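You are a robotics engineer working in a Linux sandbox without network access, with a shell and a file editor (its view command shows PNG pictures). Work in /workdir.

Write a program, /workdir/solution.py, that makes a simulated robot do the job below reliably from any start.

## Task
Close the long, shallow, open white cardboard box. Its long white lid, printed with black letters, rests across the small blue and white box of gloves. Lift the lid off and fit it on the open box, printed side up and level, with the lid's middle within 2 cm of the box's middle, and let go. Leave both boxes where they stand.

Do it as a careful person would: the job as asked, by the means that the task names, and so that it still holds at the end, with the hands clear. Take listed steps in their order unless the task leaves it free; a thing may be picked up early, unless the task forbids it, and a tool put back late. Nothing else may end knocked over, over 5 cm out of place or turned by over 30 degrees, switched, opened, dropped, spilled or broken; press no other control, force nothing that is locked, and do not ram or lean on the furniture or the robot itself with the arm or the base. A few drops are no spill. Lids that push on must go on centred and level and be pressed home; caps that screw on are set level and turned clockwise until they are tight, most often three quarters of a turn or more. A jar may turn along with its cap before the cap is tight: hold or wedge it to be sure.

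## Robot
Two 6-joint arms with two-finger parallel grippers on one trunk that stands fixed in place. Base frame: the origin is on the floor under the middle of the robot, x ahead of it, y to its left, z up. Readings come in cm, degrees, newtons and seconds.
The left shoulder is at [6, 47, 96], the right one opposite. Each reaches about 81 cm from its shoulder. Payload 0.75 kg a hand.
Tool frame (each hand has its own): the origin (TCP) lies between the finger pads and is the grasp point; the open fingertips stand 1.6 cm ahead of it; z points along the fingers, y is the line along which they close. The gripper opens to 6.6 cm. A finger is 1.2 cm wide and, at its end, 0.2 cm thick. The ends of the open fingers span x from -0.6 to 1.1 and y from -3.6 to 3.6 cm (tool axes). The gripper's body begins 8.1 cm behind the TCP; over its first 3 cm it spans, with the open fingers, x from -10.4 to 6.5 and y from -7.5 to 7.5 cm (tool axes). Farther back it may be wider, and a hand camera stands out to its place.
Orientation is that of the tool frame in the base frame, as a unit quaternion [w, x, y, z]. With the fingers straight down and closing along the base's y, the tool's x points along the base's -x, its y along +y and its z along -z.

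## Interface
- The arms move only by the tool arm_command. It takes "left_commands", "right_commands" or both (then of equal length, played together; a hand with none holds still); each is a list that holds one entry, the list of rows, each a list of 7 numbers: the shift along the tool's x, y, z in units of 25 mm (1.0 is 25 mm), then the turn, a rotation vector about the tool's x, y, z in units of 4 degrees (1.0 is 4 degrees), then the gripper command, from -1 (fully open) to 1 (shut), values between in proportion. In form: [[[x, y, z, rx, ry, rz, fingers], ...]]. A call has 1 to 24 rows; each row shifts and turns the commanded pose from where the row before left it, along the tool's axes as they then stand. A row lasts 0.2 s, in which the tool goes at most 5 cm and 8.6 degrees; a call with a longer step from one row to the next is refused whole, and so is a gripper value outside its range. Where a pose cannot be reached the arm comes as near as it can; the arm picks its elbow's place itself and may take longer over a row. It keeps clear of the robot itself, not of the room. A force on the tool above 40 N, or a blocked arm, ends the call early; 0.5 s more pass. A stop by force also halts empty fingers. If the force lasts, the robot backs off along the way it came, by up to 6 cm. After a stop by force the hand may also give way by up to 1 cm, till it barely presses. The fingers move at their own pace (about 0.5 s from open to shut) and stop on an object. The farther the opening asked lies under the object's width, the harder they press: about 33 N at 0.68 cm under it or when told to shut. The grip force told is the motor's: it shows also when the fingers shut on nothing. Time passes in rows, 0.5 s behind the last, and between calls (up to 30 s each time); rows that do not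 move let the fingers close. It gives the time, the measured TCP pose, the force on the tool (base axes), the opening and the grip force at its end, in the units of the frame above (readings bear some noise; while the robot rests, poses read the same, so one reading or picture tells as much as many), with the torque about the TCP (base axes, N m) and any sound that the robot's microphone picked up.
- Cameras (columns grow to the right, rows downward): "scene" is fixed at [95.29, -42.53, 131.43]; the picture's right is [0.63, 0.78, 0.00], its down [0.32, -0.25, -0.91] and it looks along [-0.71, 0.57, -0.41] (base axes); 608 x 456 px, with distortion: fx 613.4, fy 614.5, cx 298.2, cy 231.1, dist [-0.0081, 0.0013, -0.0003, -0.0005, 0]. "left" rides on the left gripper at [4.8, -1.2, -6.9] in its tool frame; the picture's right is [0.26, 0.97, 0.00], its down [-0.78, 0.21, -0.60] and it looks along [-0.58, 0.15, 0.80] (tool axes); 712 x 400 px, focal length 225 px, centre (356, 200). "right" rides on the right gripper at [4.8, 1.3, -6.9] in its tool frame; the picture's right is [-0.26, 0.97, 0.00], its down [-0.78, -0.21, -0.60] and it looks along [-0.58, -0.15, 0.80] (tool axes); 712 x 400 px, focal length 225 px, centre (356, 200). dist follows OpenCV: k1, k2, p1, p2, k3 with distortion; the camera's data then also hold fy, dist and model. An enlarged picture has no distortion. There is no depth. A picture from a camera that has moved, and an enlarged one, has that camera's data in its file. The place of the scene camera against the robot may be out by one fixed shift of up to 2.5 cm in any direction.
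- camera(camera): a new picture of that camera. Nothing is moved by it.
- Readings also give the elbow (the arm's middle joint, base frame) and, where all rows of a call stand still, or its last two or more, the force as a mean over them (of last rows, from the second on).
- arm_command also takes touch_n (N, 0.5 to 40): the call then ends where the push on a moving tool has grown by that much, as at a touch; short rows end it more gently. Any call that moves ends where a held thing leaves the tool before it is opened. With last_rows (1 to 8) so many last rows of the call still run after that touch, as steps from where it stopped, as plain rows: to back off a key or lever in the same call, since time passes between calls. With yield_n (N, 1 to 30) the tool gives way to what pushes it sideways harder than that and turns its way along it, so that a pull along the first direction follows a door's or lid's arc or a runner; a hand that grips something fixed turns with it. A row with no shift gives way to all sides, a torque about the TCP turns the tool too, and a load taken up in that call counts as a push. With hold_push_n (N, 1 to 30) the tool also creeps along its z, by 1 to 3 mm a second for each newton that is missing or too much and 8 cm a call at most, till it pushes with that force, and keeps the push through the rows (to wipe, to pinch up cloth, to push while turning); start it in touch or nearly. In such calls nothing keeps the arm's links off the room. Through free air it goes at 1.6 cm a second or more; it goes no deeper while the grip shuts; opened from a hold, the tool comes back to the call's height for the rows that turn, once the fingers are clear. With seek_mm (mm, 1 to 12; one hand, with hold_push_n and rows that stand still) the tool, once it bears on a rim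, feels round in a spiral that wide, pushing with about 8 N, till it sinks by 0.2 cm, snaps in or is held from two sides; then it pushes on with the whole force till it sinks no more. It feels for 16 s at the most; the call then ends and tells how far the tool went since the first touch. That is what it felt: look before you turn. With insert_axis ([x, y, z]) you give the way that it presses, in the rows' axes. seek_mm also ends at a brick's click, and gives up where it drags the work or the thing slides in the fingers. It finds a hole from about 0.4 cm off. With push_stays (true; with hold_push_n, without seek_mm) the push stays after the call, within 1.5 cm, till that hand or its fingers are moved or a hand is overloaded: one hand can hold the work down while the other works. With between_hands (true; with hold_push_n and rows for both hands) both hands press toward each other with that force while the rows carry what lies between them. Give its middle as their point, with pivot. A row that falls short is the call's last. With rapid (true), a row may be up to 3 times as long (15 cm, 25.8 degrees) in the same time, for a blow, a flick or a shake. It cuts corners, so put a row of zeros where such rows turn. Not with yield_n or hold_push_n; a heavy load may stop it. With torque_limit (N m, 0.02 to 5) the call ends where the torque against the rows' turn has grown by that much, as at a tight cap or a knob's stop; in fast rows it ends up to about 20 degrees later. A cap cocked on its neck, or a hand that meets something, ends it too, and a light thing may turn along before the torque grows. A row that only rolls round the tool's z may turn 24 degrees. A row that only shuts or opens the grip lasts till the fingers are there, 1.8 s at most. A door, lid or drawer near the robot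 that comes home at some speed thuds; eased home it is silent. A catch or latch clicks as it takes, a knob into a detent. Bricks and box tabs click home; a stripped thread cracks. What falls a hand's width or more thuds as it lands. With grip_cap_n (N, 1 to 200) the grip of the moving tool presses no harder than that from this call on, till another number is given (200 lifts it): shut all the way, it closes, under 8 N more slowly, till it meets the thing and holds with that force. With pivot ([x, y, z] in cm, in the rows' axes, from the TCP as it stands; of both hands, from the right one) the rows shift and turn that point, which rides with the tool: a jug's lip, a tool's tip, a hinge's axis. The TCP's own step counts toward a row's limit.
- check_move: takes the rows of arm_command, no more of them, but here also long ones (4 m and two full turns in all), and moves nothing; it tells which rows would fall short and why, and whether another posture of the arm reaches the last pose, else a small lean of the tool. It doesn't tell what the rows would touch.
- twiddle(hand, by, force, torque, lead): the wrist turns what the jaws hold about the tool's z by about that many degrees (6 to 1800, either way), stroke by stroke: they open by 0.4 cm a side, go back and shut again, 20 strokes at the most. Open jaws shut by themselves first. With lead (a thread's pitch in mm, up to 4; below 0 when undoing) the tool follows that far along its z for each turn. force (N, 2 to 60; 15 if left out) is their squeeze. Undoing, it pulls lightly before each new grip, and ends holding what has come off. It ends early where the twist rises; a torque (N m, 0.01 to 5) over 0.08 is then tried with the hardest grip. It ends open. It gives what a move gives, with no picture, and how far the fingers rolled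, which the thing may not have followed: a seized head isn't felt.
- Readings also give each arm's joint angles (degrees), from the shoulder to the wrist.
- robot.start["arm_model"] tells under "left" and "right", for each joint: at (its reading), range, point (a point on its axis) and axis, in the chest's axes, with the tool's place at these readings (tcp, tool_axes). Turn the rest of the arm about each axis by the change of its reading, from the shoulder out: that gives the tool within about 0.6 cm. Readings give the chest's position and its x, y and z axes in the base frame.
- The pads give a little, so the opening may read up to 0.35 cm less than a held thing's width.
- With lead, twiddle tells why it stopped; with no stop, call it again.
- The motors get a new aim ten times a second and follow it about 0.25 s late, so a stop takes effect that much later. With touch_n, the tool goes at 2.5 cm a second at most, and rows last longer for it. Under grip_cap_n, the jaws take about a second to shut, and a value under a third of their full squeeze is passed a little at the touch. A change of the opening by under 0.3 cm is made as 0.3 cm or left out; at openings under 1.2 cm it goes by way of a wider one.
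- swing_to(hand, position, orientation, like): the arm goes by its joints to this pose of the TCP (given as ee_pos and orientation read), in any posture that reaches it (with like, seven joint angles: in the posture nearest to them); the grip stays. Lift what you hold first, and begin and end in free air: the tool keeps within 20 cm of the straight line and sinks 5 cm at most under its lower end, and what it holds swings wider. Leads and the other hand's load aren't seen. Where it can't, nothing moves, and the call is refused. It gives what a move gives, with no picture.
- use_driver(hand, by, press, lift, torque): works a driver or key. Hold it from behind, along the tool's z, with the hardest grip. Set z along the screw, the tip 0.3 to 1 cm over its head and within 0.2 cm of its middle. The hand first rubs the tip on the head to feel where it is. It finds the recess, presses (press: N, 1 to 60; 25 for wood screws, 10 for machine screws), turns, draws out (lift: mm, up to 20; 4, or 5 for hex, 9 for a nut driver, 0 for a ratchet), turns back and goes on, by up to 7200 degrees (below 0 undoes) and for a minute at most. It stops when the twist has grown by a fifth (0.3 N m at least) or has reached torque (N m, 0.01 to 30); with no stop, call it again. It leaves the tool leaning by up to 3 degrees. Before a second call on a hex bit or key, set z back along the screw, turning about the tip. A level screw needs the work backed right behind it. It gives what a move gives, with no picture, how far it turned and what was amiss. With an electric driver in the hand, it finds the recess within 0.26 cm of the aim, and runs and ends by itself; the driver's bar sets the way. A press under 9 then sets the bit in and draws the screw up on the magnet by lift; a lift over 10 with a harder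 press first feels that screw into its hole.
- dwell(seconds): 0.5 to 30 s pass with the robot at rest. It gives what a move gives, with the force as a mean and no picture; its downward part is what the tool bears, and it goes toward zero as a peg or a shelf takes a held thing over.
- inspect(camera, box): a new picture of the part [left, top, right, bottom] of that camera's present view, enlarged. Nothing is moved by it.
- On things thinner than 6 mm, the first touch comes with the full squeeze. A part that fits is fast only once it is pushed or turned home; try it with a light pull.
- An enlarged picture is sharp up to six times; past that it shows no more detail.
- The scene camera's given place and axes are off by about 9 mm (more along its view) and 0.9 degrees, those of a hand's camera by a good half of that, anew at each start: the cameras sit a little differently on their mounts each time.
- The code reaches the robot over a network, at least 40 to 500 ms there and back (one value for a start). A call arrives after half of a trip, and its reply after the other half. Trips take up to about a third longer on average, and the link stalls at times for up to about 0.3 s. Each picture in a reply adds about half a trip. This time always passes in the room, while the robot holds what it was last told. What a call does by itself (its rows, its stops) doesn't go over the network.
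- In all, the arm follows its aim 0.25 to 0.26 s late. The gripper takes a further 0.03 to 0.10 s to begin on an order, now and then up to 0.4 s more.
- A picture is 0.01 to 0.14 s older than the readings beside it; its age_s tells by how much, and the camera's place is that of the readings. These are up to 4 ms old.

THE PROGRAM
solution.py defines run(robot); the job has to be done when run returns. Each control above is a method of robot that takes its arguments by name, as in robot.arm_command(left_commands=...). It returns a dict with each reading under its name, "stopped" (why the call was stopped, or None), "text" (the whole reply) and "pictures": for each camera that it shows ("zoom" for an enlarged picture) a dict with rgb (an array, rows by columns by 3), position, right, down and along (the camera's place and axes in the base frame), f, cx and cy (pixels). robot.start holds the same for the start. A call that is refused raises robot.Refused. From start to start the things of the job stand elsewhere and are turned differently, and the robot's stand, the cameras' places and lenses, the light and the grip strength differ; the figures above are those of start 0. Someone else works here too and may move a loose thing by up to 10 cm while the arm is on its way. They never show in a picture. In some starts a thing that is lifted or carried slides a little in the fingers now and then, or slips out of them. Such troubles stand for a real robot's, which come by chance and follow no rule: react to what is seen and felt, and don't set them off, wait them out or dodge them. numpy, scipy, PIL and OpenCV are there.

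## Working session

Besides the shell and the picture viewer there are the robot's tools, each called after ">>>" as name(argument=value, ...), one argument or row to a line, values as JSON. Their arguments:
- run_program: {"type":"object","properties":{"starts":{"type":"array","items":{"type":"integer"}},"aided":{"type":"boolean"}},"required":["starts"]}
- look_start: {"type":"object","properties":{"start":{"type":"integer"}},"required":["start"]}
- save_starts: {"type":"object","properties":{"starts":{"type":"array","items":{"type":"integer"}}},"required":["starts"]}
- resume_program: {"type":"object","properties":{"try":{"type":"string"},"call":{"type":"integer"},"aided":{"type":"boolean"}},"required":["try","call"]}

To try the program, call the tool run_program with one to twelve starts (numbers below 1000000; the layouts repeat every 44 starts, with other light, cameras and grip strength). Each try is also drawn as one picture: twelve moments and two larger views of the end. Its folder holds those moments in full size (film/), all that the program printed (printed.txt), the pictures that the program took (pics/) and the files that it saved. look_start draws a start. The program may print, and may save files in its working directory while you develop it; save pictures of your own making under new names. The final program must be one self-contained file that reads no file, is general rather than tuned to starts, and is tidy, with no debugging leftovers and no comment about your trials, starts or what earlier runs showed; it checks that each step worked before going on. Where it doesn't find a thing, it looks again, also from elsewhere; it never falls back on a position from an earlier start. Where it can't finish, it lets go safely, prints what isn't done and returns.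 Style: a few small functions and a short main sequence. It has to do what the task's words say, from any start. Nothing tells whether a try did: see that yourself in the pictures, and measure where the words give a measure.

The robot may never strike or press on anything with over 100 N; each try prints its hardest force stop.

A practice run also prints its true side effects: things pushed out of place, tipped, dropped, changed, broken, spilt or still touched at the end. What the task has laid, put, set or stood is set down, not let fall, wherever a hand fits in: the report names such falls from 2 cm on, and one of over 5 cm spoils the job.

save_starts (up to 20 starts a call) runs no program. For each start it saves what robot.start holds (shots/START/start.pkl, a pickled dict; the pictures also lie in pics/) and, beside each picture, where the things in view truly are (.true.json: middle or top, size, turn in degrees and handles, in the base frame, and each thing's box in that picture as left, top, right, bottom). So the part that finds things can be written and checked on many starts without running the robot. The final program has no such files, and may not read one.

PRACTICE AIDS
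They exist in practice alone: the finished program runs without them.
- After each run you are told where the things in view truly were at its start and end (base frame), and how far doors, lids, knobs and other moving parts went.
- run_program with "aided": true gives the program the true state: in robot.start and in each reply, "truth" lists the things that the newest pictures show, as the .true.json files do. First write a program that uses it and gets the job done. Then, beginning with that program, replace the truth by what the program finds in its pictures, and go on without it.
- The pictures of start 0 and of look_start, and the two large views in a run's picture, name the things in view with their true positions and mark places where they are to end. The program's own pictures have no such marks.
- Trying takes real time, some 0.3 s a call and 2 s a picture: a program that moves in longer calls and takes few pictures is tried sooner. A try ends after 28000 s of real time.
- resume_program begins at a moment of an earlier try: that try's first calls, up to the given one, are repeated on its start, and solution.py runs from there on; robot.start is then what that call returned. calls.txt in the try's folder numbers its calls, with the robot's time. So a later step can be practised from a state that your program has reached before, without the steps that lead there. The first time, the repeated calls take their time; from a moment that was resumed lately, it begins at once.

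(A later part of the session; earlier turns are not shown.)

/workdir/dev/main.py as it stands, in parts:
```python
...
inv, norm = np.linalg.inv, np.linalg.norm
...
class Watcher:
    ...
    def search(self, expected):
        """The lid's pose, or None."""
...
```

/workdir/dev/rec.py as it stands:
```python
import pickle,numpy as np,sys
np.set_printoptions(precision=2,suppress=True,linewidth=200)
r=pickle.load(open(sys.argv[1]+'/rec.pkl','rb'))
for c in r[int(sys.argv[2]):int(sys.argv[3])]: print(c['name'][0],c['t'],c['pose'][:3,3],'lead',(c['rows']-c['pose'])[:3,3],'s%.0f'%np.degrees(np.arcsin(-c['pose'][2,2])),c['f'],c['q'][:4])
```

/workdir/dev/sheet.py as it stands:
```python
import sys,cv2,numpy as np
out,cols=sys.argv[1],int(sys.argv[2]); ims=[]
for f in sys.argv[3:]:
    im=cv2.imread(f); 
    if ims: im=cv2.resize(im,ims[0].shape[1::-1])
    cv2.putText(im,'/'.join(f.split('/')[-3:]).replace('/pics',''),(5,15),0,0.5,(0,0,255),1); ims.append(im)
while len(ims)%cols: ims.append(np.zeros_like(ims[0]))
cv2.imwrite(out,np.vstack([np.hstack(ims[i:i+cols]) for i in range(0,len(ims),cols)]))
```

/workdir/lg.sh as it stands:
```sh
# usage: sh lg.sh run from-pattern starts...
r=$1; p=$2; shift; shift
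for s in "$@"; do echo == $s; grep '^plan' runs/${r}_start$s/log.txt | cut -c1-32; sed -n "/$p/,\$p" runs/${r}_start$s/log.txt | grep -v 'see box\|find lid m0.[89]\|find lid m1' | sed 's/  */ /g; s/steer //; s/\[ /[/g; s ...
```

```bash
cd /workdir && sh lg.sh 057 lifted 35; grep -n "trouble" -B3 -A3 runs/057_start35/log.txt | cut -c1-200
```

```text
== 35
plan right ((0, 45, 1), -35) [ 4
plan left ((0, 60, 1), 0) [41.62
lifted 115.5 [26.79 1.54 101.47] s5 w 3.17 28.1 L[40.0 -9.1 101.8] y-34 t2 z[99.7 104.0] B[35.4 19.3] y137.0
 far [-2.42 -5.48 9.25] near [-2.34 -5.43 6.88] -0.1 -3.8 -0.5 gap 2.96 w 3.17 bite 3.6 L[29.8 17.1 103.0] y-44 t4 z[100.0 106.1] B[35.4 19.3] y137.0
 far [-1.04 -3.05 8.11] near [-1. -3.3 6.39] 0.4 -2.8 -0.3 gap 0.61 w 3.17 bite 3.6 L[32.4 17.8 102.2] y-43 t3 z[99.5 104.8] B[35.4 19.3] y137.0
 far [1. -1.32 4.4] near [1.06 -2.51 6.03] 1.9 2.6 6.5 gap 0.51 w 3.17 bite 3.7 L[34.7 17.0 100.1] y-42 t7 z[97.0 103.2] B[35.4 19.3] y137.0
stands match=0.78 in_view=0.2
 far [0.97 -1.26 2.95] near [1.17 -2.57 6.52] 2.1 5.7 7.2 gap 0.21 w 3.17 bite 3.8 L[34.8 16.9 99.7] y-41 t9 z[95.5 103.8] B[35.4 19.3] y137.0
 far [0.96 -1.19 1.36] near [1.17 -2.21 5.17] 1.6 6.1 6.9 gap 0.34 w 3.13 bite 3.8 L[35.0 17.1 98.1] y-42 t9 z[93.9 102.4] B[35.4 19.3] y137.0
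 far [0.4 -0.36 0.23] near [0.64 -1.59 4.16] 2.0 6.3 6.8 gap 0.21 w 3.13 bite 3.7 L[35.1 18.0 97.1] y-41 t9 z[92.8 101.4] B[35.4 19.3] y137.0
 far [-0.02 0.46 -0.28] near [0.12 -0.6 2.7] 1.7 4.8 6.5 gap 1.07 w 3.13 bite 3.7 L[35.3 19.0 96.1] y-42 t8 z[92.3 99.9] B[35.6 19.5] y137.0
 far [-0.77 1.06 -2.73] near [-0.38 -0.28 2.33] 2.2 8.1 0.5 gap 0.64 w 3.13 bite 3.8 L[35.4 19.8 94.7] y-41 t8 z[90.5 98.9] B[35.2 20.1] y138.0
opened -0.5 148.7 [23.5 32.36 99.22] s6 w 6.59 0.1 L[36.0 20.0 94.7] y-40 t10 z[90.1 99.3] B[35.5 20.5] y140.0
tilt 151.1 [23.52 32.33 98.85] s7 w 6.59 0.1 L[36.0 20.0 94.5] y-40 t9 z[90.1 99.0] B[35.5 20.5] y140.0
tilt 154.9 [23.9 33.2 98.45] s22 w 6.59 0.0 L[36.2 19.9 94.4] y-40 t9 z[90.1 98.7] B[35.5 20.5] y140.0
tilt 156.9 [23.71 33.88 98.19] s32 w 6.59 0.0 L[36.3 19.8 93.3] y-40 t5 z[90.1 96.6] B[35.5 20.5] y140.0
tilt 159.1 [23.28 34.84 97.77] s45 w 6.59 0.1 L[36.3 19.8 93.3] y-40 t5 z[90.1 96.6] B[35.5 20.5] y140.0
tilt 162.2 [21.84 36.01 97.76] s45 w 6.59 0.0 L[36.3 19.8 93.3] y-40 t5 z[90.1 96.6] B[35.5 20.5] y140.0
end [0.54 1.02 1.73] ypr 3.5 5.2 0.2 L[36.3 19.8 93.3] y-40 t5 z[90.1 96.6] B[35.5 20.5] y140.0
squarest hold=(0, 60, 1) margin=12.953953633652503
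32 find lid m0.76 sat0.01 [37.38 21.4 90.96] ypr -38.5 15.0 -1.1 off [0.59 0.7 -0.19]
32 near m0.53 v0.00 off [1.25 1.76 -0.07] ypr 0.1 0.1 -0.1
trouble text=stopped in row 4 (left hand): the force on the tool passed its limit at 40 N (the readings are from after the stop); the commanded pose is now the measured one
end [2.32 1.86 1.69] ypr 3.4 5.1 0.3 L[38.2 19.2 93.3] y-40 t5 z[90.1 96.6] B[37.3 19.8] y140.0
squarest hold=(0, 45.0, 1) margin=8.726146652966108
35 near m0.66 v0.00 off [-0. -0.03 0.38] ypr 0.2 -2.2 -0.5
before 204.2 [24.85 29.7 94.64] s31 w 6.59 0.0 L[38.7 18.8 93.3] y-40 t5 z[90.1 96.6] B[37.8 19.5] y140.0
touch 205.8 [24.92 29.72 94.51] s30 w 6.59 1.0 L[38.7 18.8 93.3] y-40 t5 z[90.1 96.5] B[37.9 19.5] y140.0
closed 212.0 [24.94 29.73 94.47] s29 w 6.52 7.9 L[38.7 18.8 93.3] y-40 t5 z[90.1 96.5] B[37.9 19.4] y140.0
rock 221.4 [24.01 30.43 93.7] s25 w 5.08 0.1 L[37.9 19.3 91.9] y-40 t0 z[90.2 93.5] B[37.8 19.4] y140.0
away 229.7 [20.29 29.46 96.34] s25 w 6.59 0.1 L[38.0 19.2 91.9] y-40 t0 z[90.2 93.5] B[38.0 19.3] y140.0
end [2.06 1.71 0.26] ypr 3.2 0.2 0.2 L[38.0 19.2 91.9] y-40 t0 z[90.2 93.5] B[38.0 19.3] y140.0
58-31 find lid m0.93 sat0.00 [36.74 21.1  93.93] ypr -38.3 6.3 -0.6 off [-0.56 -0.14 -0.64]
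59-32 find lid m0.76 sat0.01 [37.38 21.4  90.96] ypr -38.5 15.0 -1.1 off [ 0.59  0.7  -0.19]
60-32 near m0.53 v0.00 off [ 1.25  1.76 -0.07] ypr 0.1 0.1 -0.1
61:trouble text=stopped in row 4 (left hand): the force on the tool passed its limit at 40 N (the readings are from after the stop); the commanded pose is now the measured one
62-33 find lid m0.93 sat0.00 [37.06 20.09 95.32] ypr -38.2 5.1 0.3 off [1.83 0.77 0.09]
63-end [2.32 1.86 1.69] ypr 3.4 5.1 0.3 L[38.2 19.2 93.3] y-40 t5 z[90.1 96.6] B[37.3 19.8] y140.0
64-squarest hold=(0, 45.0, 1) margin=8.726146652966108
```

```bash
cd /workdir && ls runs/057_start34 | head -60; python3 dev/sheet.py /tmp/s.png 2 runs/057_start34/d13_box.jpg runs/057_start34/d20_lid.jpg runs/057_start34/d21_lid.jpg runs/057_start34/d22_lid.jpg; python3 dev/rec.py runs/057_start34 22 42
```

```text
calls.txt
d00_fing.jpg
d00_fing.pkl
d01_box.jpg
d01_box.pkl
d02_box.jpg
d02_box.pkl
d03_lid.jpg
d03_lid.pkl
d04_lid.jpg
d04_lid.pkl
d05_fing.jpg
d05_fing.pkl
d06_lid.jpg
d06_lid.pkl
d07_lid.jpg
d07_lid.pkl
d08_near.jpg
d08_near.pkl
d09_near.jpg
d09_near.pkl
d100_lid.jpg
d100_lid.pkl
d101_lid.jpg
d101_lid.pkl
d102_lid.jpg
d102_lid.pkl
d103_lid.jpg
d103_lid.pkl
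d104_lid.jpg
d104_lid.pkl
d105_box.jpg
d105_box.pkl
d106_box.jpg
d106_box.pkl
d107_box.jpg
d107_box.pkl
d108_box.jpg
d108_box.pkl
d109_lid.jpg
d109_lid.pkl
d10_box.jpg
d10_box.pkl
d110_lid.jpg
d110_lid.pkl
d111_fing.jpg
d111_fing.pkl
d112_lid.jpg
d112_lid.pkl
d113_lid.jpg
d113_lid.pkl
d114_near.jpg
d114_near.pkl
d115_near.jpg
d115_near.pkl
d116_box.jpg
d116_box.pkl
d117_box.jpg
d117_box.pkl
d118_box.jpg
l 53.3 [ 31.29  -5.18 100.65] lead [-0.06 -0.07  3.49] s3 [0.9, 2.1, -9.6] [78.6, 26.6, 0.0, 101.3]
l 54.6 [ 31.26  -5.29 101.41] lead [0.02 0.03 3.3 ] s2 [-1.2, 1.7, -10.3] [78.6, 26.0, 0.0, 101.1]
l 57.8 [ 31.16  14.73 101.21] lead [0.18 0.43 1.26] s1 [2.9, -14.0, -7.4] [78.4, 7.1, 0.0, 134.1]
l 60.0 [ 32.28  15.29 100.94] lead [0.07 0.2  1.06] s5 [1.5, -14.4, -7.5] [74.7, 3.7, 0.0, 136.4]
l 62.8 [ 33.71  16.18 100.46] lead [ 0.14 -0.1   1.7 ] s12 [-1.6, 1.2, -11.9] [71.1, 0.4, 0.0, 134.8]
l 65.0 [ 34.12  16.49 101.01] lead [ 0.22 -0.03  1.69] s15 [-2.0, -0.7, -12.4] [69.8, -1.9, 0.0, 133.4]
l 67.3 [33.77 16.35 99.81] lead [-0.    0.06  0.  ] s15 [2.8, -2.2, 7.7] [70.3, -0.3, 0.0, 134.9]
l 69.3 [33.86 16.65 99.53] lead [0.12 0.18 0.09] s15 [1.2, -1.2, 6.2] [70.2, 0.0, 0.0, 135.2]
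l 71.5 [33.46 17.13 98.73] lead [-0.02 -0.03  0.06] s15 [2.0, -2.4, 6.8] [70.9, 0.8, 0.0, 136.8]
l 74.1 [32.38 17.83 97.27] lead [ 0.01  0.25 -0.13] s14 [3.5, -3.3, 7.1] [72.5, 2.0, 0.0, 140.0]
l 76.6 [32.01 18.1  97.27] lead [ 0.1   0.46 -0.48] s11 [3.5, -4.7, 9.4] [73.5, 3.4, 0.0, 141.7]
l 79.2 [ 33.18  17.3  100.04] lead [ 0.2  -0.07  1.66] s12 [-1.8, 0.3, -12.4] [72.5, 0.5, 0.0, 136.0]
l 82.3 [ 32.22  15.03 100.73] lead [ 0.01 -0.44  0.6 ] s3 [-1.3, 12.9, 4.1] [76.0, 6.5, 0.0, 134.7]
l 86.3 [ 31.42  -5.18 101.13] lead [-0.15 -0.48  0.89] s2 [-3.7, 16.5, 1.5] [78.4, 26.3, 0.0, 101.2]
l 91.5 [ 31.76  14.38 100.95] lead [0.02 0.53 1.33] s2 [3.0, -13.6, -8.0] [77.2, 7.4, 0.0, 133.7]
l 94.2 [ 33.15  16.52 100.59] lead [0.07 0.2  1.2 ] s9 [1.5, -12.8, -8.4] [74.0, 3.1, 0.0, 134.0]
l 96.5 [ 33.79  16.44 100.87] lead [ 0.2  -0.14  1.71] s12 [-1.9, -0.2, -11.6] [72.3, 1.4, 0.0, 132.8]
l 98.8 [33.4  16.5  99.51] lead [-0.04 -0.02  0.09] s12 [3.0, -2.1, 6.6] [72.9, 3.1, 0.0, 133.9]
l 101.0 [33.03 16.97 98.52] lead [-0.07 -0.01  0.19] s12 [2.5, -2.7, 7.2] [73.5, 4.1, 0.0, 135.5]
l 103.6 [31.87 17.78 97.22] lead [ 0.05  0.25 -0.1 ] s11 [3.2, -4.3, 8.3] [75.3, 5.1, 0.0, 138.8]
```

View /tmp/s.png

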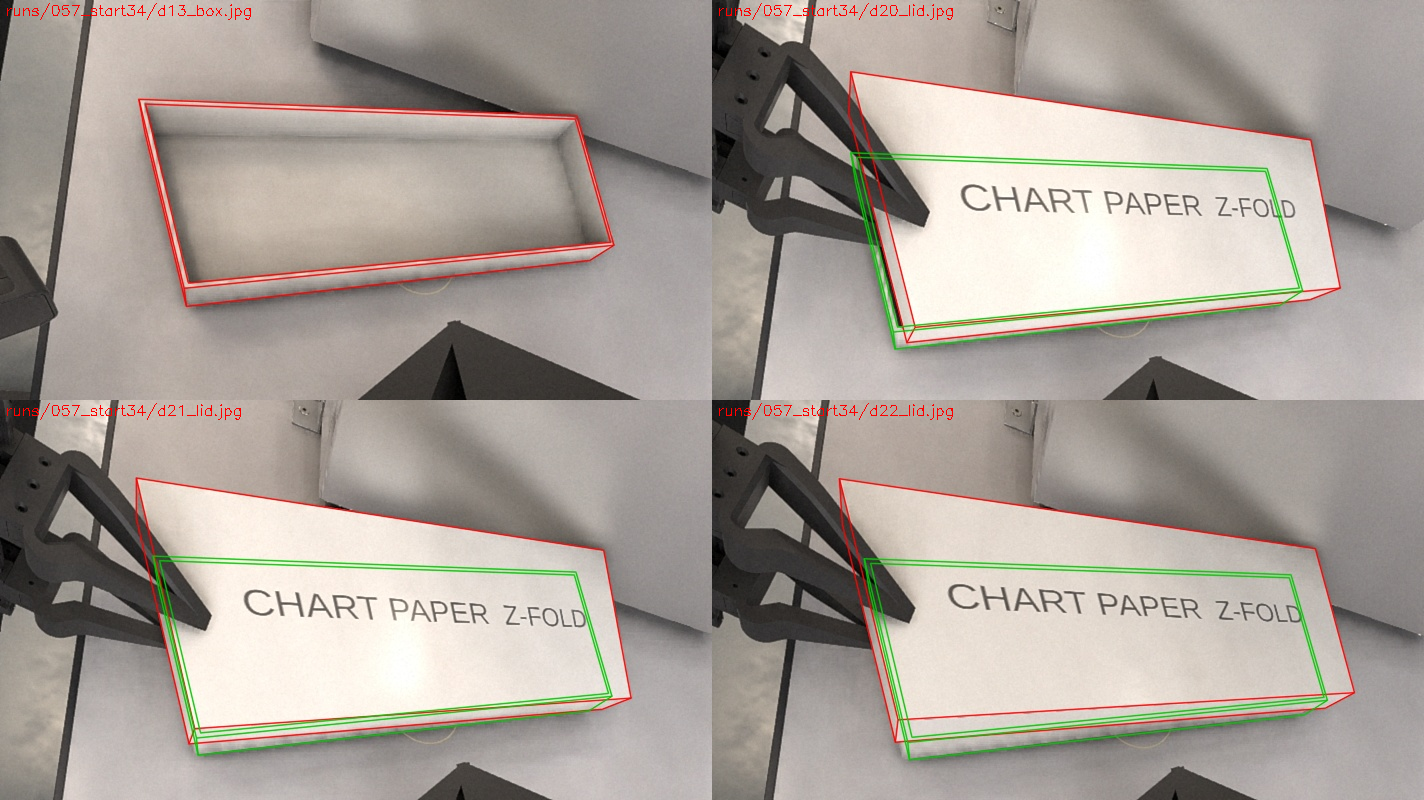

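```bash
cd /workdir && sed -n 52,75p runs/057_start35/log.txt | cut -c1-200; python3 dev/sheet.py /tmp/s.png 2 runs/057_start35/d31_lid.jpg runs/057_start35/d32_lid.jpg runs/057_start35/d32_near.jpg runs/057_start35/d35_near.jpg; python3 dev/rec.py runs/057_start35 58 85
```

```text
tilt 156.9 [23.71 33.88 98.19] s32 w 6.59 0.0 L[36.3 19.8 93.3] y-40 t5 z[90.1 96.6] B[35.5 20.5] y140.0
tilt 159.1 [23.28 34.84 97.77] s45 w 6.59 0.1 L[36.3 19.8 93.3] y-40 t5 z[90.1 96.6] B[35.5 20.5] y140.0
tilt 162.2 [21.84 36.01 97.76] s45 w 6.59 0.0 L[36.3 19.8 93.3] y-40 t5 z[90.1 96.6] B[35.5 20.5] y140.0
30 find lid m0.94 sat0.00 [35.18 20.64 95.36] ypr -38.1 5.2 0.2 off [ 0.22 -0.08 -0.03]
end [0.54 1.02 1.73] ypr 3.5 5.2 0.2 L[36.3 19.8 93.3] y-40 t5 z[90.1 96.6] B[35.5 20.5] y140.0
squarest hold=(0, 60, 1) margin=12.953953633652503
31 find lid m0.93 sat0.00 [36.74 21.1  93.93] ypr -38.3 6.3 -0.6 off [-0.56 -0.14 -0.64]
32 find lid m0.76 sat0.01 [37.38 21.4  90.96] ypr -38.5 15.0 -1.1 off [ 0.59  0.7  -0.19]
32 near m0.53 v0.00 off [ 1.25  1.76 -0.07] ypr 0.1 0.1 -0.1
trouble text=stopped in row 4 (left hand): the force on the tool passed its limit at 40 N (the readings are from after the stop); the commanded pose is now the measured one
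33 find lid m0.93 sat0.00 [37.06 20.09 95.32] ypr -38.2 5.1 0.3 off [1.83 0.77 0.09]
end [2.32 1.86 1.69] ypr 3.4 5.1 0.3 L[38.2 19.2 93.3] y-40 t5 z[90.1 96.6] B[37.3 19.8] y140.0
squarest hold=(0, 45.0, 1) margin=8.726146652966108
34 find lid m0.98 sat0.00 [38.66 20.44 93.73] ypr -38.4 6.4 -0.7 off [-0.45 -0.21 -0.74]
35 find lid m0.86 sat0.00 [38.76 20.48 94.36] ypr -37.9 5.6 -1.0 off [ 0.01 -0.06  0.37]
35 near m0.66 v0.00 off [-0.   -0.03  0.38] ypr 0.2 -2.2 -0.5
before 204.2 [24.85 29.7  94.64] s31 w 6.59 0.0 L[38.7 18.8 93.3] y-40 t5 z[90.1 96.6] B[37.8 19.5] y140.0
touch 205.8 [24.92 29.72 94.51] s30 w 6.59 1.0 L[38.7 18.8 93.3] y-40 t5 z[90.1 96.5] B[37.9 19.5] y140.0
closed 212.0 [24.94 29.73 94.47] s29 w 6.52 7.9 L[38.7 18.8 93.3] y-40 t5 z[90.1 96.5] B[37.9 19.4] y140.0
rock 221.4 [24.01 30.43 93.7 ] s25 w 5.08 0.1 L[37.9 19.3 91.9] y-40 t0 z[90.2 93.5] B[37.8 19.4] y140.0
away 229.7 [20.29 29.46 96.34] s25 w 6.59 0.1 L[38.0 19.2 91.9] y-40 t0 z[90.2 93.5] B[38.0 19.3] y140.0
36 find lid m0.96 sat0.00 [36.77 20.15 93.9 ] ypr -38.4 0.2 0.2 off [ 0.07 -0.11 -2.98]
end [2.06 1.71 0.26] ypr 3.2 0.2 0.2 L[38.0 19.2 91.9] y-40 t0 z[90.2 93.5] B[38.0 19.3] y140.0
l 153.5 [23.89 33.46 98.16] lead [ 0.04 -0.22  0.6 ] s21 [-1.9, -0.7, -8.6] [88.4, -13.0, 0.0, 147.8]
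l 154.9 [23.9  33.2  98.45] lead [ 0.   -0.34  0.65] s22 [-1.9, 1.1, -9.9] [88.0, -13.7, 0.0, 146.9]
l 156.9 [23.71 33.88 98.19] lead [ 0.02 -0.3   0.66] s32 [-2.5, -1.1, -9.3] [84.3, -20.3, 0.0, 146.0]
l 159.1 [23.28 34.84 97.77] lead [ 0.16 -0.32  0.63] s45 [-2.1, -0.9, -7.8] [76.4, -28.4, 0.0, 144.7]
l 160.8 [22.05 35.84 97.86] lead [-0.08  0.13  0.17] s45 [5.4, -11.3, 0.7] [79.8, -32.4, 0.0, 146.9]
l 162.2 [21.84 36.01 97.76] lead [0.05 0.15 0.04] s45 [3.8, -0.7, 5.6] [80.5, -32.5, 0.0, 147.3]
l 165.7 [ 14.07  30.8  104.18] lead [-0.21 -0.24  0.52] s30 [7.6, 7.6, -5.6] [116.6, -25.2, 0.0, 137.8]
l 166.8 [ 13.95  30.76 104.62] lead [-0.11 -0.13  0.44] s30 [3.1, 5.3, -7.1] [116.8, -25.2, 0.0, 136.9]
l 171.5 [21.47 31.71 95.14] lead [ 0.17 -0.25  0.04] s21 [-2.4, 6.7, 4.7] [91.4, 0.3, 0.0, 141.4]
l 172.9 [21.48 31.28 94.85] lead [ 0.02 -0.63  0.23] s21 [0.9, 11.1, 2.7] [91.6, 1.4, 0.0, 141.1]
l 176.5 [24.17 30.44 94.43] lead [ 0.14 -0.39 -0.24] s21 [-6.4, 11.3, 11.6] [85.8, 3.5, 0.0, 139.7]
l 177.9 [24.23 30.45 94.38] lead [ 0.07  0.13 -0.8 ] s21 [-5.1, -3.2, 22.3] [85.7, 3.7, 0.0, 139.8]
l 179.5 [24.48 30.31 94.35] lead [ 0.04 -0.32 -1.03] s21 [-11.2, 12.3, 25.2] [85.1, 3.9, 0.0, 139.3]
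l 181.4 [24.63 30.29 94.39] lead [-0.21  0.14 -1.58] s21 [-0.3, 0.1, 2.2] [84.8, 3.9, 0.0, 139.3]
l 182.8 [24.63 30.29 94.42] lead [ 0.    0.   -0.03] s21 [0.3, 0.9, 0.8] [84.8, 3.9, 0.0, 139.2]
l 184.8 [20.59 27.76 96.4 ] lead [-0.05 -0.18  0.41] s21 [1.4, 4.6, -8.3] [93.5, 3.4, 0.0, 133.6]
l 187.4 [ 20.33  27.85 116.02] lead [0.19 0.27 0.66] s22 [1.3, 0.3, -8.9] [94.1, -14.6, 0.0, 110.6]
l 191.5 [ 15.61  32.01 104.73] lead [ 0.05  0.05 -0.19] s30 [-5.8, -9.8, 4.5] [119.0, -36.1, 0.0, 143.6]
l 192.6 [ 15.62  32.04 104.71] lead [-0.06 -0.24  0.36] s30 [3.5, 7.7, -6.6] [118.7, -36.1, 0.0, 143.4]
l 196.8 [23.27 31.41 95.09] lead [ 0.2  -0.39  0.03] s30 [-2.1, 11.5, 1.4] [87.8, -11.8, 0.0, 147.3]
l 198.2 [23.33 30.85 95.02] lead [ 0.19 -0.47  0.15] s31 [-2.4, 12.0, 1.7] [87.5, -11.3, 0.0, 146.5]
l 201.4 [24.61 29.62 94.66] lead [ 0.17 -0.4   0.24] s31 [-3.1, 12.0, 1.5] [84.3, -8.5, 0.0, 144.5]
l 202.8 [24.73 29.54 94.64] lead [0.01 0.2  0.07] s31 [-1.9, -2.0, 4.1] [84.2, -8.5, 0.0, 144.6]
l 204.2 [24.85 29.7  94.64] lead [0.07 0.25 0.08] s31 [-1.0, -3.6, 3.0] [83.8, -8.5, 0.0, 144.7]
l 205.8 [24.92 29.72 94.51] lead [-0.16  0.17 -0.63] s30 [-1.4, -0.1, 16.9] [84.0, -7.9, 0.0, 145.0]
l 212.0 [24.94 29.73 94.47] lead [-0.18  0.16 -0.59] s29 [0.1, 1.5, 16.2] [84.3, -7.4, 0.0, 145.3]
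l 217.7 [24.63 29.88 94.29] lead [-0.39  0.42 -0.45] s27 [3.7, -4.5, 14.7] [86.6, -6.8, 0.0, 147.7]
```

View /tmp/s.png

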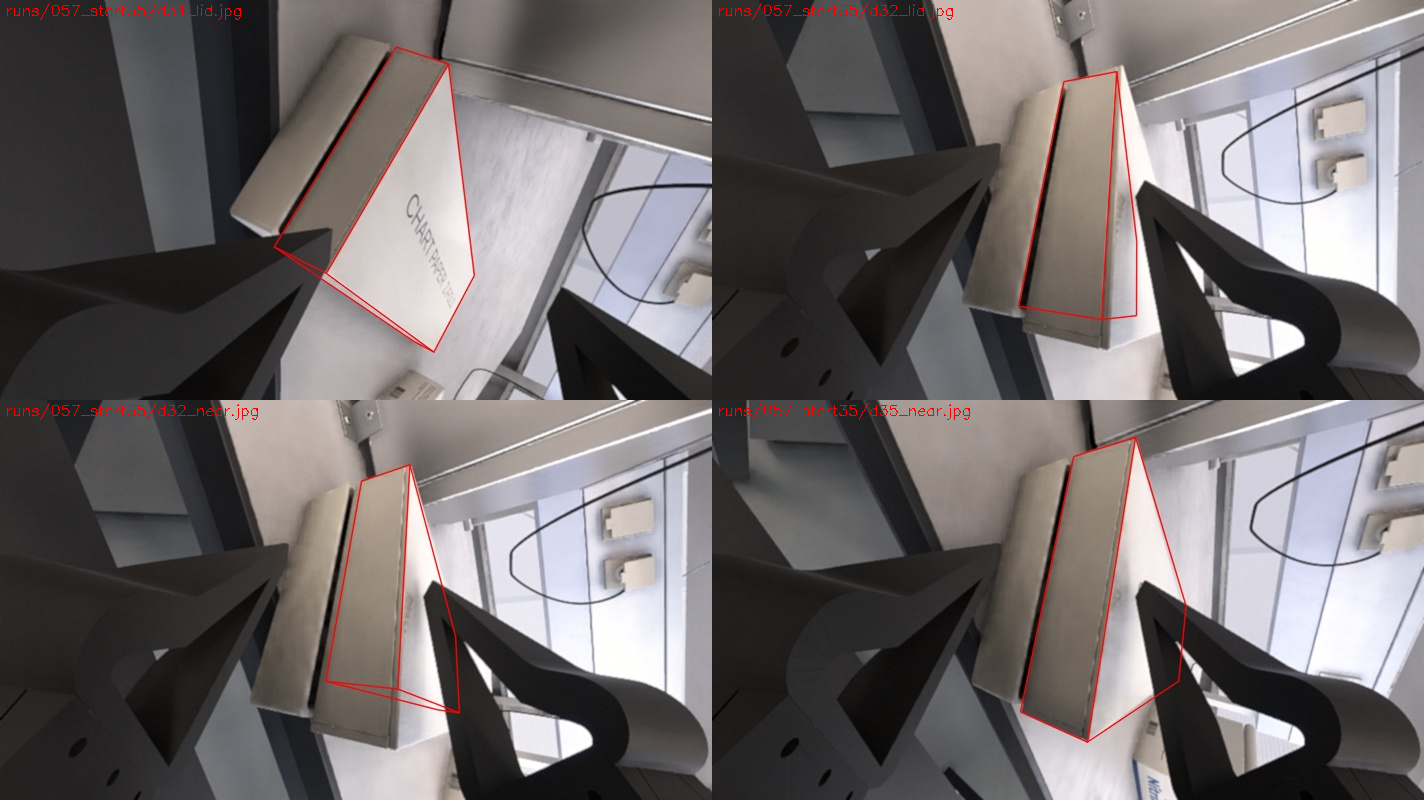

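```bash
cd /workdir && cat > dev/closer.py <<'E'
import re,glob,numpy as np
np.set_printoptions(precision=2,suppress=True,linewidth=200)
num=lambda s:[float(x) for x in re.findall(r'-?\d+\.?\d*',s)]
rows=[]
for f in sorted(glob.glob('runs/04[4-9]_*/log.txt')+glob.glob('runs/05*_*/log.txt')):
    L=open(f).read().split('\n')
    for i,l in enumerate(L):
        if not l.startswith('squarest'): continue
        seg=[]
        for m in L[i+1:]:
            if re.match(r'\d+ (find|near)',m): seg.append(m)
            else: break
        if len(seg)<3 or ' near ' not in seg[-1] or 'off' not in seg[-3]: continue
        a=num(seg[-3].split('sat')[1].split(' ',1)[1]); w=seg[-1]
        wm=float(re.search(r'm(-?[\d.]+)',w).group(1)); wo=num(w.split('off')[1])
        if 'off' in seg[-2]:
            b=num(seg[-2].split('sat')[1].split(' ',1)[1]); bm=float(re.search(r' m([\d.]+)',seg[-2]).group(1))
            dr=np.array(b[3:6])-a[3:6]; dr[0]=(dr[0]+90)%180-90; bo=b[6:9]
        else: bm=0; dr=[0]*3; bo=[0]*3
        rows.append((f[5:-8],[bm,*bo,*dr,wm,*wo]))
A=np.array([r[1] for r in rows]); print(len(A))
ok=A[:,0]>0.7; w=A[:,7]>0.5
print('lid ok',ok.mean(),'wall ok',w.mean())
print('lid off',np.percentile(np.linalg.norm(A[ok,1:4],axis=1),[50,75,90,95,99,100]),'turn',np.percentile(np.linalg.norm(A[ok,4:7],axis=1),[50,75,90,95,99,100]))
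print('wall off',np.percentile(np.linalg.norm(A[w,8:11],axis=1),[50,75,90,95,99,100]),'turn',np.percentile(np.linalg.norm(A[w,11:14],axis=1),[50,75,90,95,99,100]))
for n,r in rows:
    r=np.array(r)
    if (r[0]>0.7 and (np.linalg.norm(r[1:4])>1 or np.linalg.norm(r[4:7])>4)) or (r[7]>0.5 and np.linalg.norm(r[8:11])>1): print(n,r)
E
python3 dev/closer.py; grep -n "def over_box" -A8 dev/main.py; grep -c "would not go" runs/04[4-9]*/printed.txt runs/05*/printed.txt | grep -v ':0'; for f in runs/04[4-9]*/log.txt runs/05*/log.txt; do n=$(grep -c '^stands' $f); [ $n -gt 1 ] && echo $f $n; done
```

```text
133
lid ok 0.7218045112781954 wall ok 0.9022556390977443
lid off [0.62 0.87 1.31 1.41 1.87 2.29] turn [1.18 1.71 2.31 2.7  3.66 8.72]
wall off [0.68 1.01 1.47 1.75 2.48 2.5 ] turn [1.75 2.48 2.93 3.25 5.03 5.27]
044_start29 [ 0.    0.    0.    0.    0.    0.    0.    0.59  0.8  -1.51 -0.33  0.9  -2.3   0.9 ]
044_start51 [ 0.73  0.07  0.79 -0.74 -0.5   0.1   1.    0.58 -0.    0.48 -0.66 -0.2  -0.6   1.3 ]
044_start57 [ 0.93  0.06 -0.36  0.37 -0.3  -0.3  -0.3   0.6   0.63 -1.47  0.18  0.9  -1.6   0.  ]
045_start61 [ 0.88 -0.03 -0.65 -0.49 -1.3  -0.2  -0.2   0.7   0.16 -0.98 -0.61 -1.3   0.8  -0.  ]
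045_start75 [ 0.84  0.72 -0.51  1.17  0.6  -2.3  -1.8   0.78  0.69 -0.53  1.18  1.2  -1.7  -1.7 ]
046_start103 [ 0.9  -0.49  0.39 -0.95 -0.3   0.7   0.8   0.66 -0.26  0.04 -1.16 -0.3   2.6   0.9 ]
047_start97 [ 0.9  -0.35 -0.48 -0.95 -1.3   1.1   0.2   0.73 -0.34 -0.49 -0.96 -1.2   0.8   0.3 ]
048_start110 [ 0.69 -1.66 -0.6   1.57 -3.1  -0.9   8.1   0.69 -1.12  0.68 -2.13 -1.8   2.    1.3 ]
048_start110 [ 0.62 -1.73 -0.19  1.6   5.5  -1.8   7.2   0.69 -1.23  0.72 -2.06 -1.8   1.3   1.5 ]
048_start132 [ 0.39 -0.91  1.68  1.34 11.4   1.6   6.5   0.7   0.28 -0.71  0.85 -0.6   1.2  -2.  ]
048_start141 [ 0.96 -0.34 -0.56 -0.87 -1.2   1.2   0.2   0.86 -0.35 -0.63 -0.87 -0.3   1.6   0.8 ]
049_start185 [ 0.95 -0.32 -0.53 -0.91 -1.4   1.1   0.    0.75 -0.47 -0.47 -0.82 -0.5   0.6   0.6 ]
049_start191 [ 0.57 -0.02 -0.37 -0.03  0.8   2.4   1.3   0.68 -0.66  0.52 -0.91 -0.9  -0.5   0.4 ]
049_start207 [ 0.83  0.62 -0.38  1.17  0.3  -1.5  -1.7   0.82  0.76 -0.71  1.11  0.6  -1.3  -1.5 ]
049_start207 [ 0.87  1.23 -0.57  1.26  0.5  -1.4  -1.5   0.52  1.27 -0.56  1.25  0.   -1.9  -1.8 ]
050_start198 [ 0.96 -1.08  0.78 -1.86 -1.3   1.2   2.5   0.67 -1.02  0.61 -1.93 -1.1   1.3   2.7 ]
050_start205 [ 0.89  0.57 -0.39  0.83  0.8  -0.3  -0.9   0.83  0.58 -0.38  0.82  0.4  -0.6  -1.2 ]
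051_start193 [ 0.89 -0.12 -0.64 -0.48 -1.2   0.4  -0.1   0.77 -0.12 -1.21 -0.5  -0.5  -0.2   0.5 ]
051_start199 [ 0.73 -0.46 -0.44 -0.63 -1.1   0.7   0.5   0.52 -0.65 -0.79 -0.42 -1.1  -0.5   0.6 ]
051_start220 [ 0.88  0.18 -1.06  0.72 -1.1  -0.2  -2.5   0.75  0.19 -1.04  0.71 -1.2  -1.   -2.3 ]
051_start220 [ 0.9   0.16 -1.17  0.77 -0.8  -0.1  -2.2   0.74  0.14 -0.84  0.77 -0.9  -0.3  -2.1 ]
051_start220 [ 0.9   0.23 -1.11  0.75 -0.7  -0.1  -2.3   0.8   0.12 -0.85  0.79 -0.5  -0.9  -2.  ]
051_start220 [ 0.9   0.15 -1.14  0.77 -0.8  -0.1  -2.3   0.65  0.17 -1.14  0.81 -0.1  -4.6  -1.9 ]
051_start220 [ 0.93  0.14 -1.1   0.73 -0.9  -0.1  -2.2   0.78  0.18 -0.99  0.7  -0.9   1.   -2.  ]
051_start220 [ 0.93  0.18 -1.04  0.71 -1.2  -0.1  -2.4   0.51  1.1  -0.95  0.39  1.6   1.5  -1.3 ]
055_start237 [ 0.91 -0.15 -0.63 -0.56 -1.1   0.3  -0.2   0.7   0.06 -1.17 -0.7  -0.6   1.7   0.3 ]
055_start242 [ 0.53 -0.4  -0.48  0.76 -1.1   1.4   2.3   0.64 -1.14  0.58 -2.   -1.    1.2   2.5 ]
055_start246 [ 0.72  0.61 -0.95  0.4   3.3  -0.8   0.    0.64  0.34  0.31  0.59  1.5   1.2  -0.9 ]
055_start251 [ 0.95  1.05 -0.69  1.17  1.   -1.4  -1.5   0.81  1.03 -0.7   1.18  1.3  -1.8  -1.6 ]
055_start251 [ 0.34  0.76 -1.2  -0.51  6.6  -1.7  -0.4   0.55  0.93 -0.42  1.08  0.1  -0.9  -1.5 ]
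055_start251 [ 0.89  0.77 -0.6   1.03  1.1  -1.4  -1.4   0.67  0.27 -0.64  1.12  3.5  -2.7  -1.  ]
057_start35 [ 0.76  0.59  0.7  -0.19 -0.2   8.7  -0.5   0.53  1.25  1.76 -0.07  0.1   0.1  -0.1 ]
500:def over_box(low, beyond, aside, height, pitch=6, roll=7):
501-    """Lid pose in the box's frame, tipped toward its far corner on the side low, with that corner's foot placed.
502-    It is turned a little, as the box will be when that corner nudges it."""
503-    corner = LID * [0.5, 0.5 * low, -1]
504-    place = [corner[0] + beyond, corner[1] + low * aside, height]
505-    return frame(place, [0, 0, -2 * low]) @ frame(turn=[0, pitch, 0]) @ frame(turn=[-low * roll, 0, 0]) @ frame(-corner)
506-
507-
508-AJAR = over_box(0, 0, 0, -3, 5, 0)
runs/056_start34/printed.txt:3
runs/057_start34/printed.txt:3
runs/044_start45/log.txt 2
runs/045_start72/log.txt 2
runs/048_start160/log.txt 2
runs/049_start204/log.txt 3
runs/050_start205/log.txt 2
runs/051_start187/log.txt 2
runs/053_start247/log.txt 2
runs/055_start244/log.txt 3
runs/057_start34/log.txt 9
```

```bash
cd /workdir && for f in 045_start72 048_start160 049_start204 050_start205 053_start247 055_start244 044_start45; do echo == $f; grep '^plan' runs/$f/log.txt | cut -c1-40; grep "steer\|^stands" runs/$f/log.txt | awk '/^stands/{n++; k=0; print; next} {k++; a[k]=$0; if (n>=1 && /gap/) {print}}' | sed 's/  */ /g; s/steer //; s/\[ /[/g; s/ \]/]/g; s/ w .* L/ L/' | awk '{split($0,p,"far \\["); split(p[2],q,"[] ]"); if (/^stands/ || q[3]<0.6) print}' | cut -c1-170; done
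```

```text
== 045_start72
plan right ((0, 30, 1), -35) [ 64.13 -17
plan left ((-3, 15, 1), 0) [ 65.16 -14.0
stands match=0.62 in_view=0.48
 far [0.71 -0.79 0.51] near [0.99 -2.2 4.79] 2.3 6.9 6.6 gap 0.85 L[62.8 11.4 97.4] y-25 t10 z[92.9 102.0] B[62.7 13.4] y-28.0
 far [0.37 -0.52 -0.22] near [0.61 -1.74 3.8] 2.0 6.4 7.6 gap 0.69 L[62.6 11.9 96.7] y-26 t10 z[92.2 101.1] B[62.7 13.4] y-28.0
 far [0.38 -0.33 -0.31] near [0.63 -1.57 3.76] 2.0 6.5 7.3 gap 0.75 L[62.7 12.0 96.6] y-26 t10 z[92.2 101.1] B[62.7 13.4] y-28.0
 far [-0.01 -0.03 -0.81] near [0.19 -0.88 2.93] 1.4 6.0 6.3 gap 0.99 L[62.6 12.7 95.9] y-26 t9 z[91.7 100.1] B[62.6 13.5] y-27.0
 far [-0.12 0.1 -0.13] near [0.01 -0.14 2.87] 0.4 4.8 0.2 gap 2.30 L[62.7 13.3 96.2] y-27 t5 z[93.1 99.4] B[62.6 13.6] y-27.0
stands match=0.66 in_view=0.48
 far [0.51 -0.9 0.2] near [0.72 -1.88 3.96] 1.6 6.0 7.9 gap 0.57 L[62.4 11.8 96.9] y-26 t10 z[92.6 101.3] B[62.6 13.6] y-27.0
 far [-0.14 0.55 -1.41] near [0.09 -0.52 2.47] 1.7 6.2 6.2 gap 0.40 L[62.5 13.4 95.4] y-25 t9 z[91.1 99.6] B[62.5 13.9] y-26.0
 far [-0.67 1.05 -2.84] near [-0.3 -0.19 2.15] 2.0 8.0 1.0 gap 0.78 L[62.4 14.1 94.5] y-25 t8 z[90.3 98.7] B[62.2 14.2] y-25.0
== 048_start160
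plan right ((0, 30, 1), -35) [ 64.87 -16
plan left ((-3, 15, 1), 0) [ 65.85 -13.0
stands match=0.59 in_view=0.43
 far [0.53 -0.62 0.14] near [0.76 -1.76 3.99] 1.8 6.2 7.0 gap 0.32 L[62.7 11.8 96.9] y-26 t9 z[92.6 101.2] B[62.7 13.4] y-28.0
 far [-0.12 -0.03 -0.79] near [0.06 -0.8 2.73] 1.2 5.6 7.1 gap 1.00 L[62.5 12.8 95.8] y-26 t9 z[91.7 100.0] B[62.6 13.5] y-27.0
 far [-0.27 0.13 -0.07] near [-0.14 -0.1 2.97] 0.4 4.9 0.4 gap 2.35 L[62.6 13.5 96.4] y-27 t5 z[93.2 99.5] B[62.5 13.7] y-27.0
stands match=0.65 in_view=0.4
 far [0.73 -1.17 0.56] near [1. -2.32 4.73] 1.9 6.7 7.0 gap 0.76 L[62.6 11.5 97.5] y-25 t10 z[93.1 102.0] B[62.5 13.7] y-27.0
 far [0.37 0.01 0.18] near [0.6 -1.45 3.97] 2.4 6.1 6.8 gap 0.54 L[62.7 12.6 97.0] y-25 t9 z[92.7 101.2] B[62.5 13.7] y-27.0
 far [-0.28 0.75 -1.57] near [-0.04 -0.45 2.33] 1.9 6.3 6.9 gap 0.38 L[62.5 13.6 95.3] y-25 t9 z[90.9 99.7] B[62.5 14.1] y-26.0
 far [-0.48 1.01 -2.88] near [-0.1 -0.24 2.18] 2.0 8.1 0.8 gap 0.78 L[62.6 14.0 94.6] y-25 t8 z[90.3 98.8] B[62.3 14.2] y-26.0
== 049_start204
plan right ((0, 30, 1), -35) [ 63.98 -17
plan left ((-3, 15, 1), 0) [ 65.02 -13.8
stands match=0.56 in_view=0.44
 far [0.8 -1.08 0.48] near [1.06 -2.11 4.62] 1.7 6.6 6.9 gap 0.84 L[62.8 11.4 97.4] y-26 t9 z[93.0 101.8] B[62.7 13.4] y-28.0
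 far [0.4 -0.52 0.23] near [0.64 -1.91 4.06] 2.2 6.1 7.3 gap 0.25 L[62.6 11.9 97.0] y-25 t9 z[92.7 101.3] B[62.7 13.4] y-28.0
 far [-0.49 0.83 0.01] near [-0.38 0.54 2.75] 0.5 4.4 0.9 gap 2.33 L[62.6 14.2 96.3] y-27 t4 z[93.2 99.3] B[62.5 13.7] y-27.0
stands match=0.59 in_view=0.48
 far [0.6 -0.6 0.1] near [0.9 -2.1 4.53] 2.4 7.1 7.2 gap 1.27 L[62.6 12.0 97.2] y-25 t10 z[92.6 101.7] B[62.5 13.7] y-27.0
 far [0.71 -1.33 0.54] near [0.96 -2.3 4.64] 1.6 6.6 7.4 gap 0.89 L[62.4 11.5 97.5] y-26 t10 z[93.1 101.9] B[62.5 13.7] y-27.0
 far [0.29 -0.28 -0.05] near [0.54 -1.64 3.92] 2.2 6.4 7.2 gap 0.51 L[62.4 12.4 96.8] y-25 t9 z[92.5 101.1] B[62.5 13.7] y-27.0
 far [-0.26 0.3 -0.1] near [-0.16 0.32 2.62] -0.0 4.3 0.1 gap 2.25 L[62.5 14.1 96.1] y-28 t4 z[93.2 99.0] B[62.3 14.0] y-27.0
stands match=0.64 in_view=0.48
 far [0.69 -0.73 0.23] near [0.98 -2.09 4.59] 2.2 7.0 7.3 gap 1.12 L[62.4 12.2 97.2] y-25 t10 z[92.7 101.7] B[62.3 14.0] y-27.0
 far [0.65 -0.65 0.27] near [0.93 -2.04 4.51] 2.2 6.8 7.0 gap 1.07 L[62.4 12.3 97.2] y-25 t9 z[92.8 101.6] B[62.3 14.0] y-27.0
 far [0.39 -1.07 0.26] near [0.6 -1.86 4.06] 1.3 6.1 7.2 gap 0.67 L[62.1 12.3 97.0] y-26 t9 z[92.8 101.2] B[62.3 14.0] y-27.0
 far [0.36 -0.3 -0.08] near [0.61 -1.63 3.92] 2.1 6.4 7.1 gap 0.51 L[62.3 12.7 96.8] y-25 t9 z[92.4 101.1] B[62.3 14.0] y-27.0
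 far [-0.07 -0.3 0.04] near [0.07 -1.01 3.12] 1.1 4.9 6.2 gap 1.76 L[62.0 13.3 96.4] y-26 t8 z[92.6 100.2] B[62.2 14.1] y-27.0
 far [-0.78 1.81 -3.] near [-0.36 0.23 2.23] 2.6 8.4 1.0 gap 1.27 L[62.4 15.1 94.4] y-25 t8 z[90.2 98.7] B[62.1 15.2] y-25.0
== 050_start205
plan left ((0, -30, -1), -20) [53.2  -9.
plan left ((0, 0, 1), 0) [53.52 -7.13 99
stands match=0.67 in_view=0.23
 far [0.39 -0.57 -0.14] near [0.63 -1.64 3.87] 1.7 6.4 7.0 gap 0.55 w 3.27 bite 2.6 
 far [-0.15 -0.09 -0.79] near [0.02 -0.74 2.71] 1.0 5.6 7.2 gap 1.07 w 3.24 bite 2.7 
 far [-0.21 -0.02 -0.06] near [-0.06 -0.26 3.19] 0.4 5.2 0.5 gap 2.43 w 3.27 bite 2.6 
 far [-0.71 -5.1 0.08] near [-0.19 -4.37 6.1] -1.2 9.7 -0.4 gap 8.01 w 3.08 bite 2.4 
stands match=0.56 in_view=0.32
 far [0.76 -1. 0.57] near [1.03 -2.36 4.77] 2.2 6.7 7.4 gap 0.78 w 3.08 bite 2.5 
 far [0.67 -1.22 0.43] near [0.91 -2.15 4.42] 1.5 6.4 7.6 gap 0.99 w 3.06 bite 2.5 
 far [0.39 -0.47 0.24] near [0.61 -1.75 3.99] 2.1 6.0 7.2 gap 0.19 w 3.06 bite 2.6 
 far [-0.12 0.5 -0.82] near [0.08 -0.57 2.77] 1.7 5.8 6.6 gap 0.56 w 3.06 bite 2.5 
 far [-0.52 1.28 -2.44] near [-0.16 -0.1 2.43] 2.2 7.8 0.8 gap 0.48 w 3.06 bite 2.5 
== 053_start247
plan left ((0, -15, -1), 0) [52.79 -1.75
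stands match=0.61 in_view=0.13
 far [0.44 -0.5 0.22] near [0.68 -1.79 4.11] 2.1 6.2 7.0 gap 0.18 L[50.4 16.3 97.0] y0 t9 z[92.7 101.2] B[49.8 17.6] y178.0
 far [-0.36 0.19 -0.84] near [-0.19 -0.54 2.5] 1.2 5.3 7.4 gap 0.81 L[49.6 17.2 95.7] y-1 t9 z[91.6 99.8] B[49.5 17.7] y178.0
 far [-0.39 0.19 -0.24] near [-0.23 -0.57 3.07] 1.2 5.3 1.4 gap 2.28 L[49.6 17.4 96.3] y-1 t5 z[92.9 99.7] B[49.4 17.8] y178.0
stands match=0.69 in_view=0.13
 far [0.35 -0.84 0.17] near [0.58 -1.83 4.13] 1.6 6.4 6.9 gap 0.46 L[50.0 16.2 97.0] y0 t9 z[92.7 101.4] B[49.4 17.8] y178.0
 far [-0.4 0.94 -1.29] near [-0.18 -0.23 2.43] 1.9 6.0 7.4 gap 0.27 L[49.3 17.9 95.5] y0 t9 z[91.1 99.8] B[49.0 18.2] y180.0
 far [-0.5 0.89 -2.14] near [-0.17 -0.3 2.53] 1.9 7.5 -0.1 gap 0.08 L[49.2 18.1 95.1] y0 t8 z[91.0 99.1] B[48.9 18.1] y180.0
== 055_start244
plan left ((0, -15, -1), 0) [52.35 -4.18
stands match=0.77 in_view=0.3
 far [0.26 -0.73 0.37] near [0.48 -1.75 4.25] 1.7 6.2 6.9 gap 0.36 L[50.7 23.2 97.0] y15 t9 z[92.7 101.3] B[49.9 24.4] y14.0
 far [-0.23 0.06 -0.84] near [-0.06 -0.65 2.66] 1.2 5.6 7.7 gap 0.96 L[49.9 24.0 95.6] y15 t10 z[91.4 99.8] B[49.7 24.5] y14.0
 far [-0.29 0.13 -0.17] near [-0.18 -0.37 2.7] 0.8 4.6 1.3 gap 2.36 L[49.7 24.3 96.0] y14 t5 z[92.9 99.2] B[49.6 24.5] y14.0
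stands match=0.84 in_view=0.25
 far [0.39 -0.76 -0.08] near [0.64 -1.88 3.98] 1.8 6.5 7.3 gap 0.60 L[50.6 23.3 96.6] y16 t10 z[92.2 101.0] B[49.6 24.5] y14.0
 far [-0.22 -0.06 -0.81] near [-0.04 -0.68 2.71] 1.0 5.6 7.4 gap 1.05 L[49.7 24.0 95.7] y15 t9 z[91.5 99.9] B[49.4 24.5] y14.0
 far [-0.36 -0.05 -0.13] near [-0.24 -0.32 2.78] 0.4 4.7 1.0 gap 2.43 L[49.4 24.3 96.1] y14 t5 z[92.9 99.2] B[49.3 24.5] y14.0
stands match=0.74 in_view=0.34
 far [0.28 -1. 0.37] near [0.5 -1.82 4.24] 1.3 6.2 6.8 gap 0.60 L[50.2 23.0 97.0] y16 t9 z[92.7 101.3] B[49.2 24.4] y14.0
 far [0.33 -0.66 0.36] near [0.55 -1.9 4.21] 2.0 6.2 6.7 gap 0.25 L[50.2 23.2 97.0] y16 t9 z[92.7 101.2] B[49.2 24.4] y14.0
 far [-0.42 -0.03 -1.65] near [-0.16 -0.54 2.63] 0.8 6.9 6.3 gap 0.98 L[49.3 24.0 95.2] y15 t9 z[90.8 99.6] B[49.0 24.3] y14.0
 far [-0.81 -0.08 -2.97] near [-0.4 -0.46 2.4] 0.6 8.6 0.2 gap 1.33 L[49.0 24.1 94.5] y15 t8 z[90.2 98.7] B[48.6 24.1] y15.0
== 044_start45
plan right ((0, 30, 1), 0) [ 50.39 -12.5
stands match=0.81 in_view=0.45
 far [0.36 -0.23 0.07] near [0.6 -1.59 3.96] 2.2 6.2 6.7 gap 0.44 L[46.2 18.6 96.8] y16 t9 z[92.6 101.0] B[45.3 19.5] y13.0
 far [0.09 0.11 -0.73] near [0.29 -0.38 3.07] 0.8 6.1 6.7 gap 0.97 L[45.7 19.2 95.9] y14 t8 z[91.8 100.0] B[45.3 19.6] y14.0
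 far [-0.34 0.06 -0.01] near [-0.2 -0.23 3.18] 0.5 5.1 -0.3 gap 2.40 L[45.2 19.4 96.4] y14 t5 z[93.2 99.6] B[44.9 19.4] y14.0
 far [-1.43 -3.42 -0.03] near [-0.95 -3.54 5.82] 0.2 9.4 -0.9 gap 6.65 L[44.8 15.8 97.7] y14 t9 z[93.1 102.3] B[44.9 19.4] y14.0
stands match=0.82 in_view=0.48
 far [0.34 -0.35 0.02] near [0.57 -1.59 3.9] 2.0 6.2 6.6 gap 0.44 L[45.7 18.4 96.7] y16 t9 z[92.5 100.9] B[44.9 19.4] y14.0
 far [-0.17 0.17 -1.52] near [0.05 -0.37 2.37] 0.9 6.2 7.0 gap 0.78 L[45.0 19.1 95.3] y15 t9 z[91.0 99.6] B[44.8 19.4] y14.0
 far [-0.46 0.12 -2.88] near [-0.11 -0.39 2.09] 0.8 8.0 0.3 gap 1.07 L[44.9 19.2 94.3] y15 t8 z[90.3 98.4] B[44.6 19.2] y14.0
```

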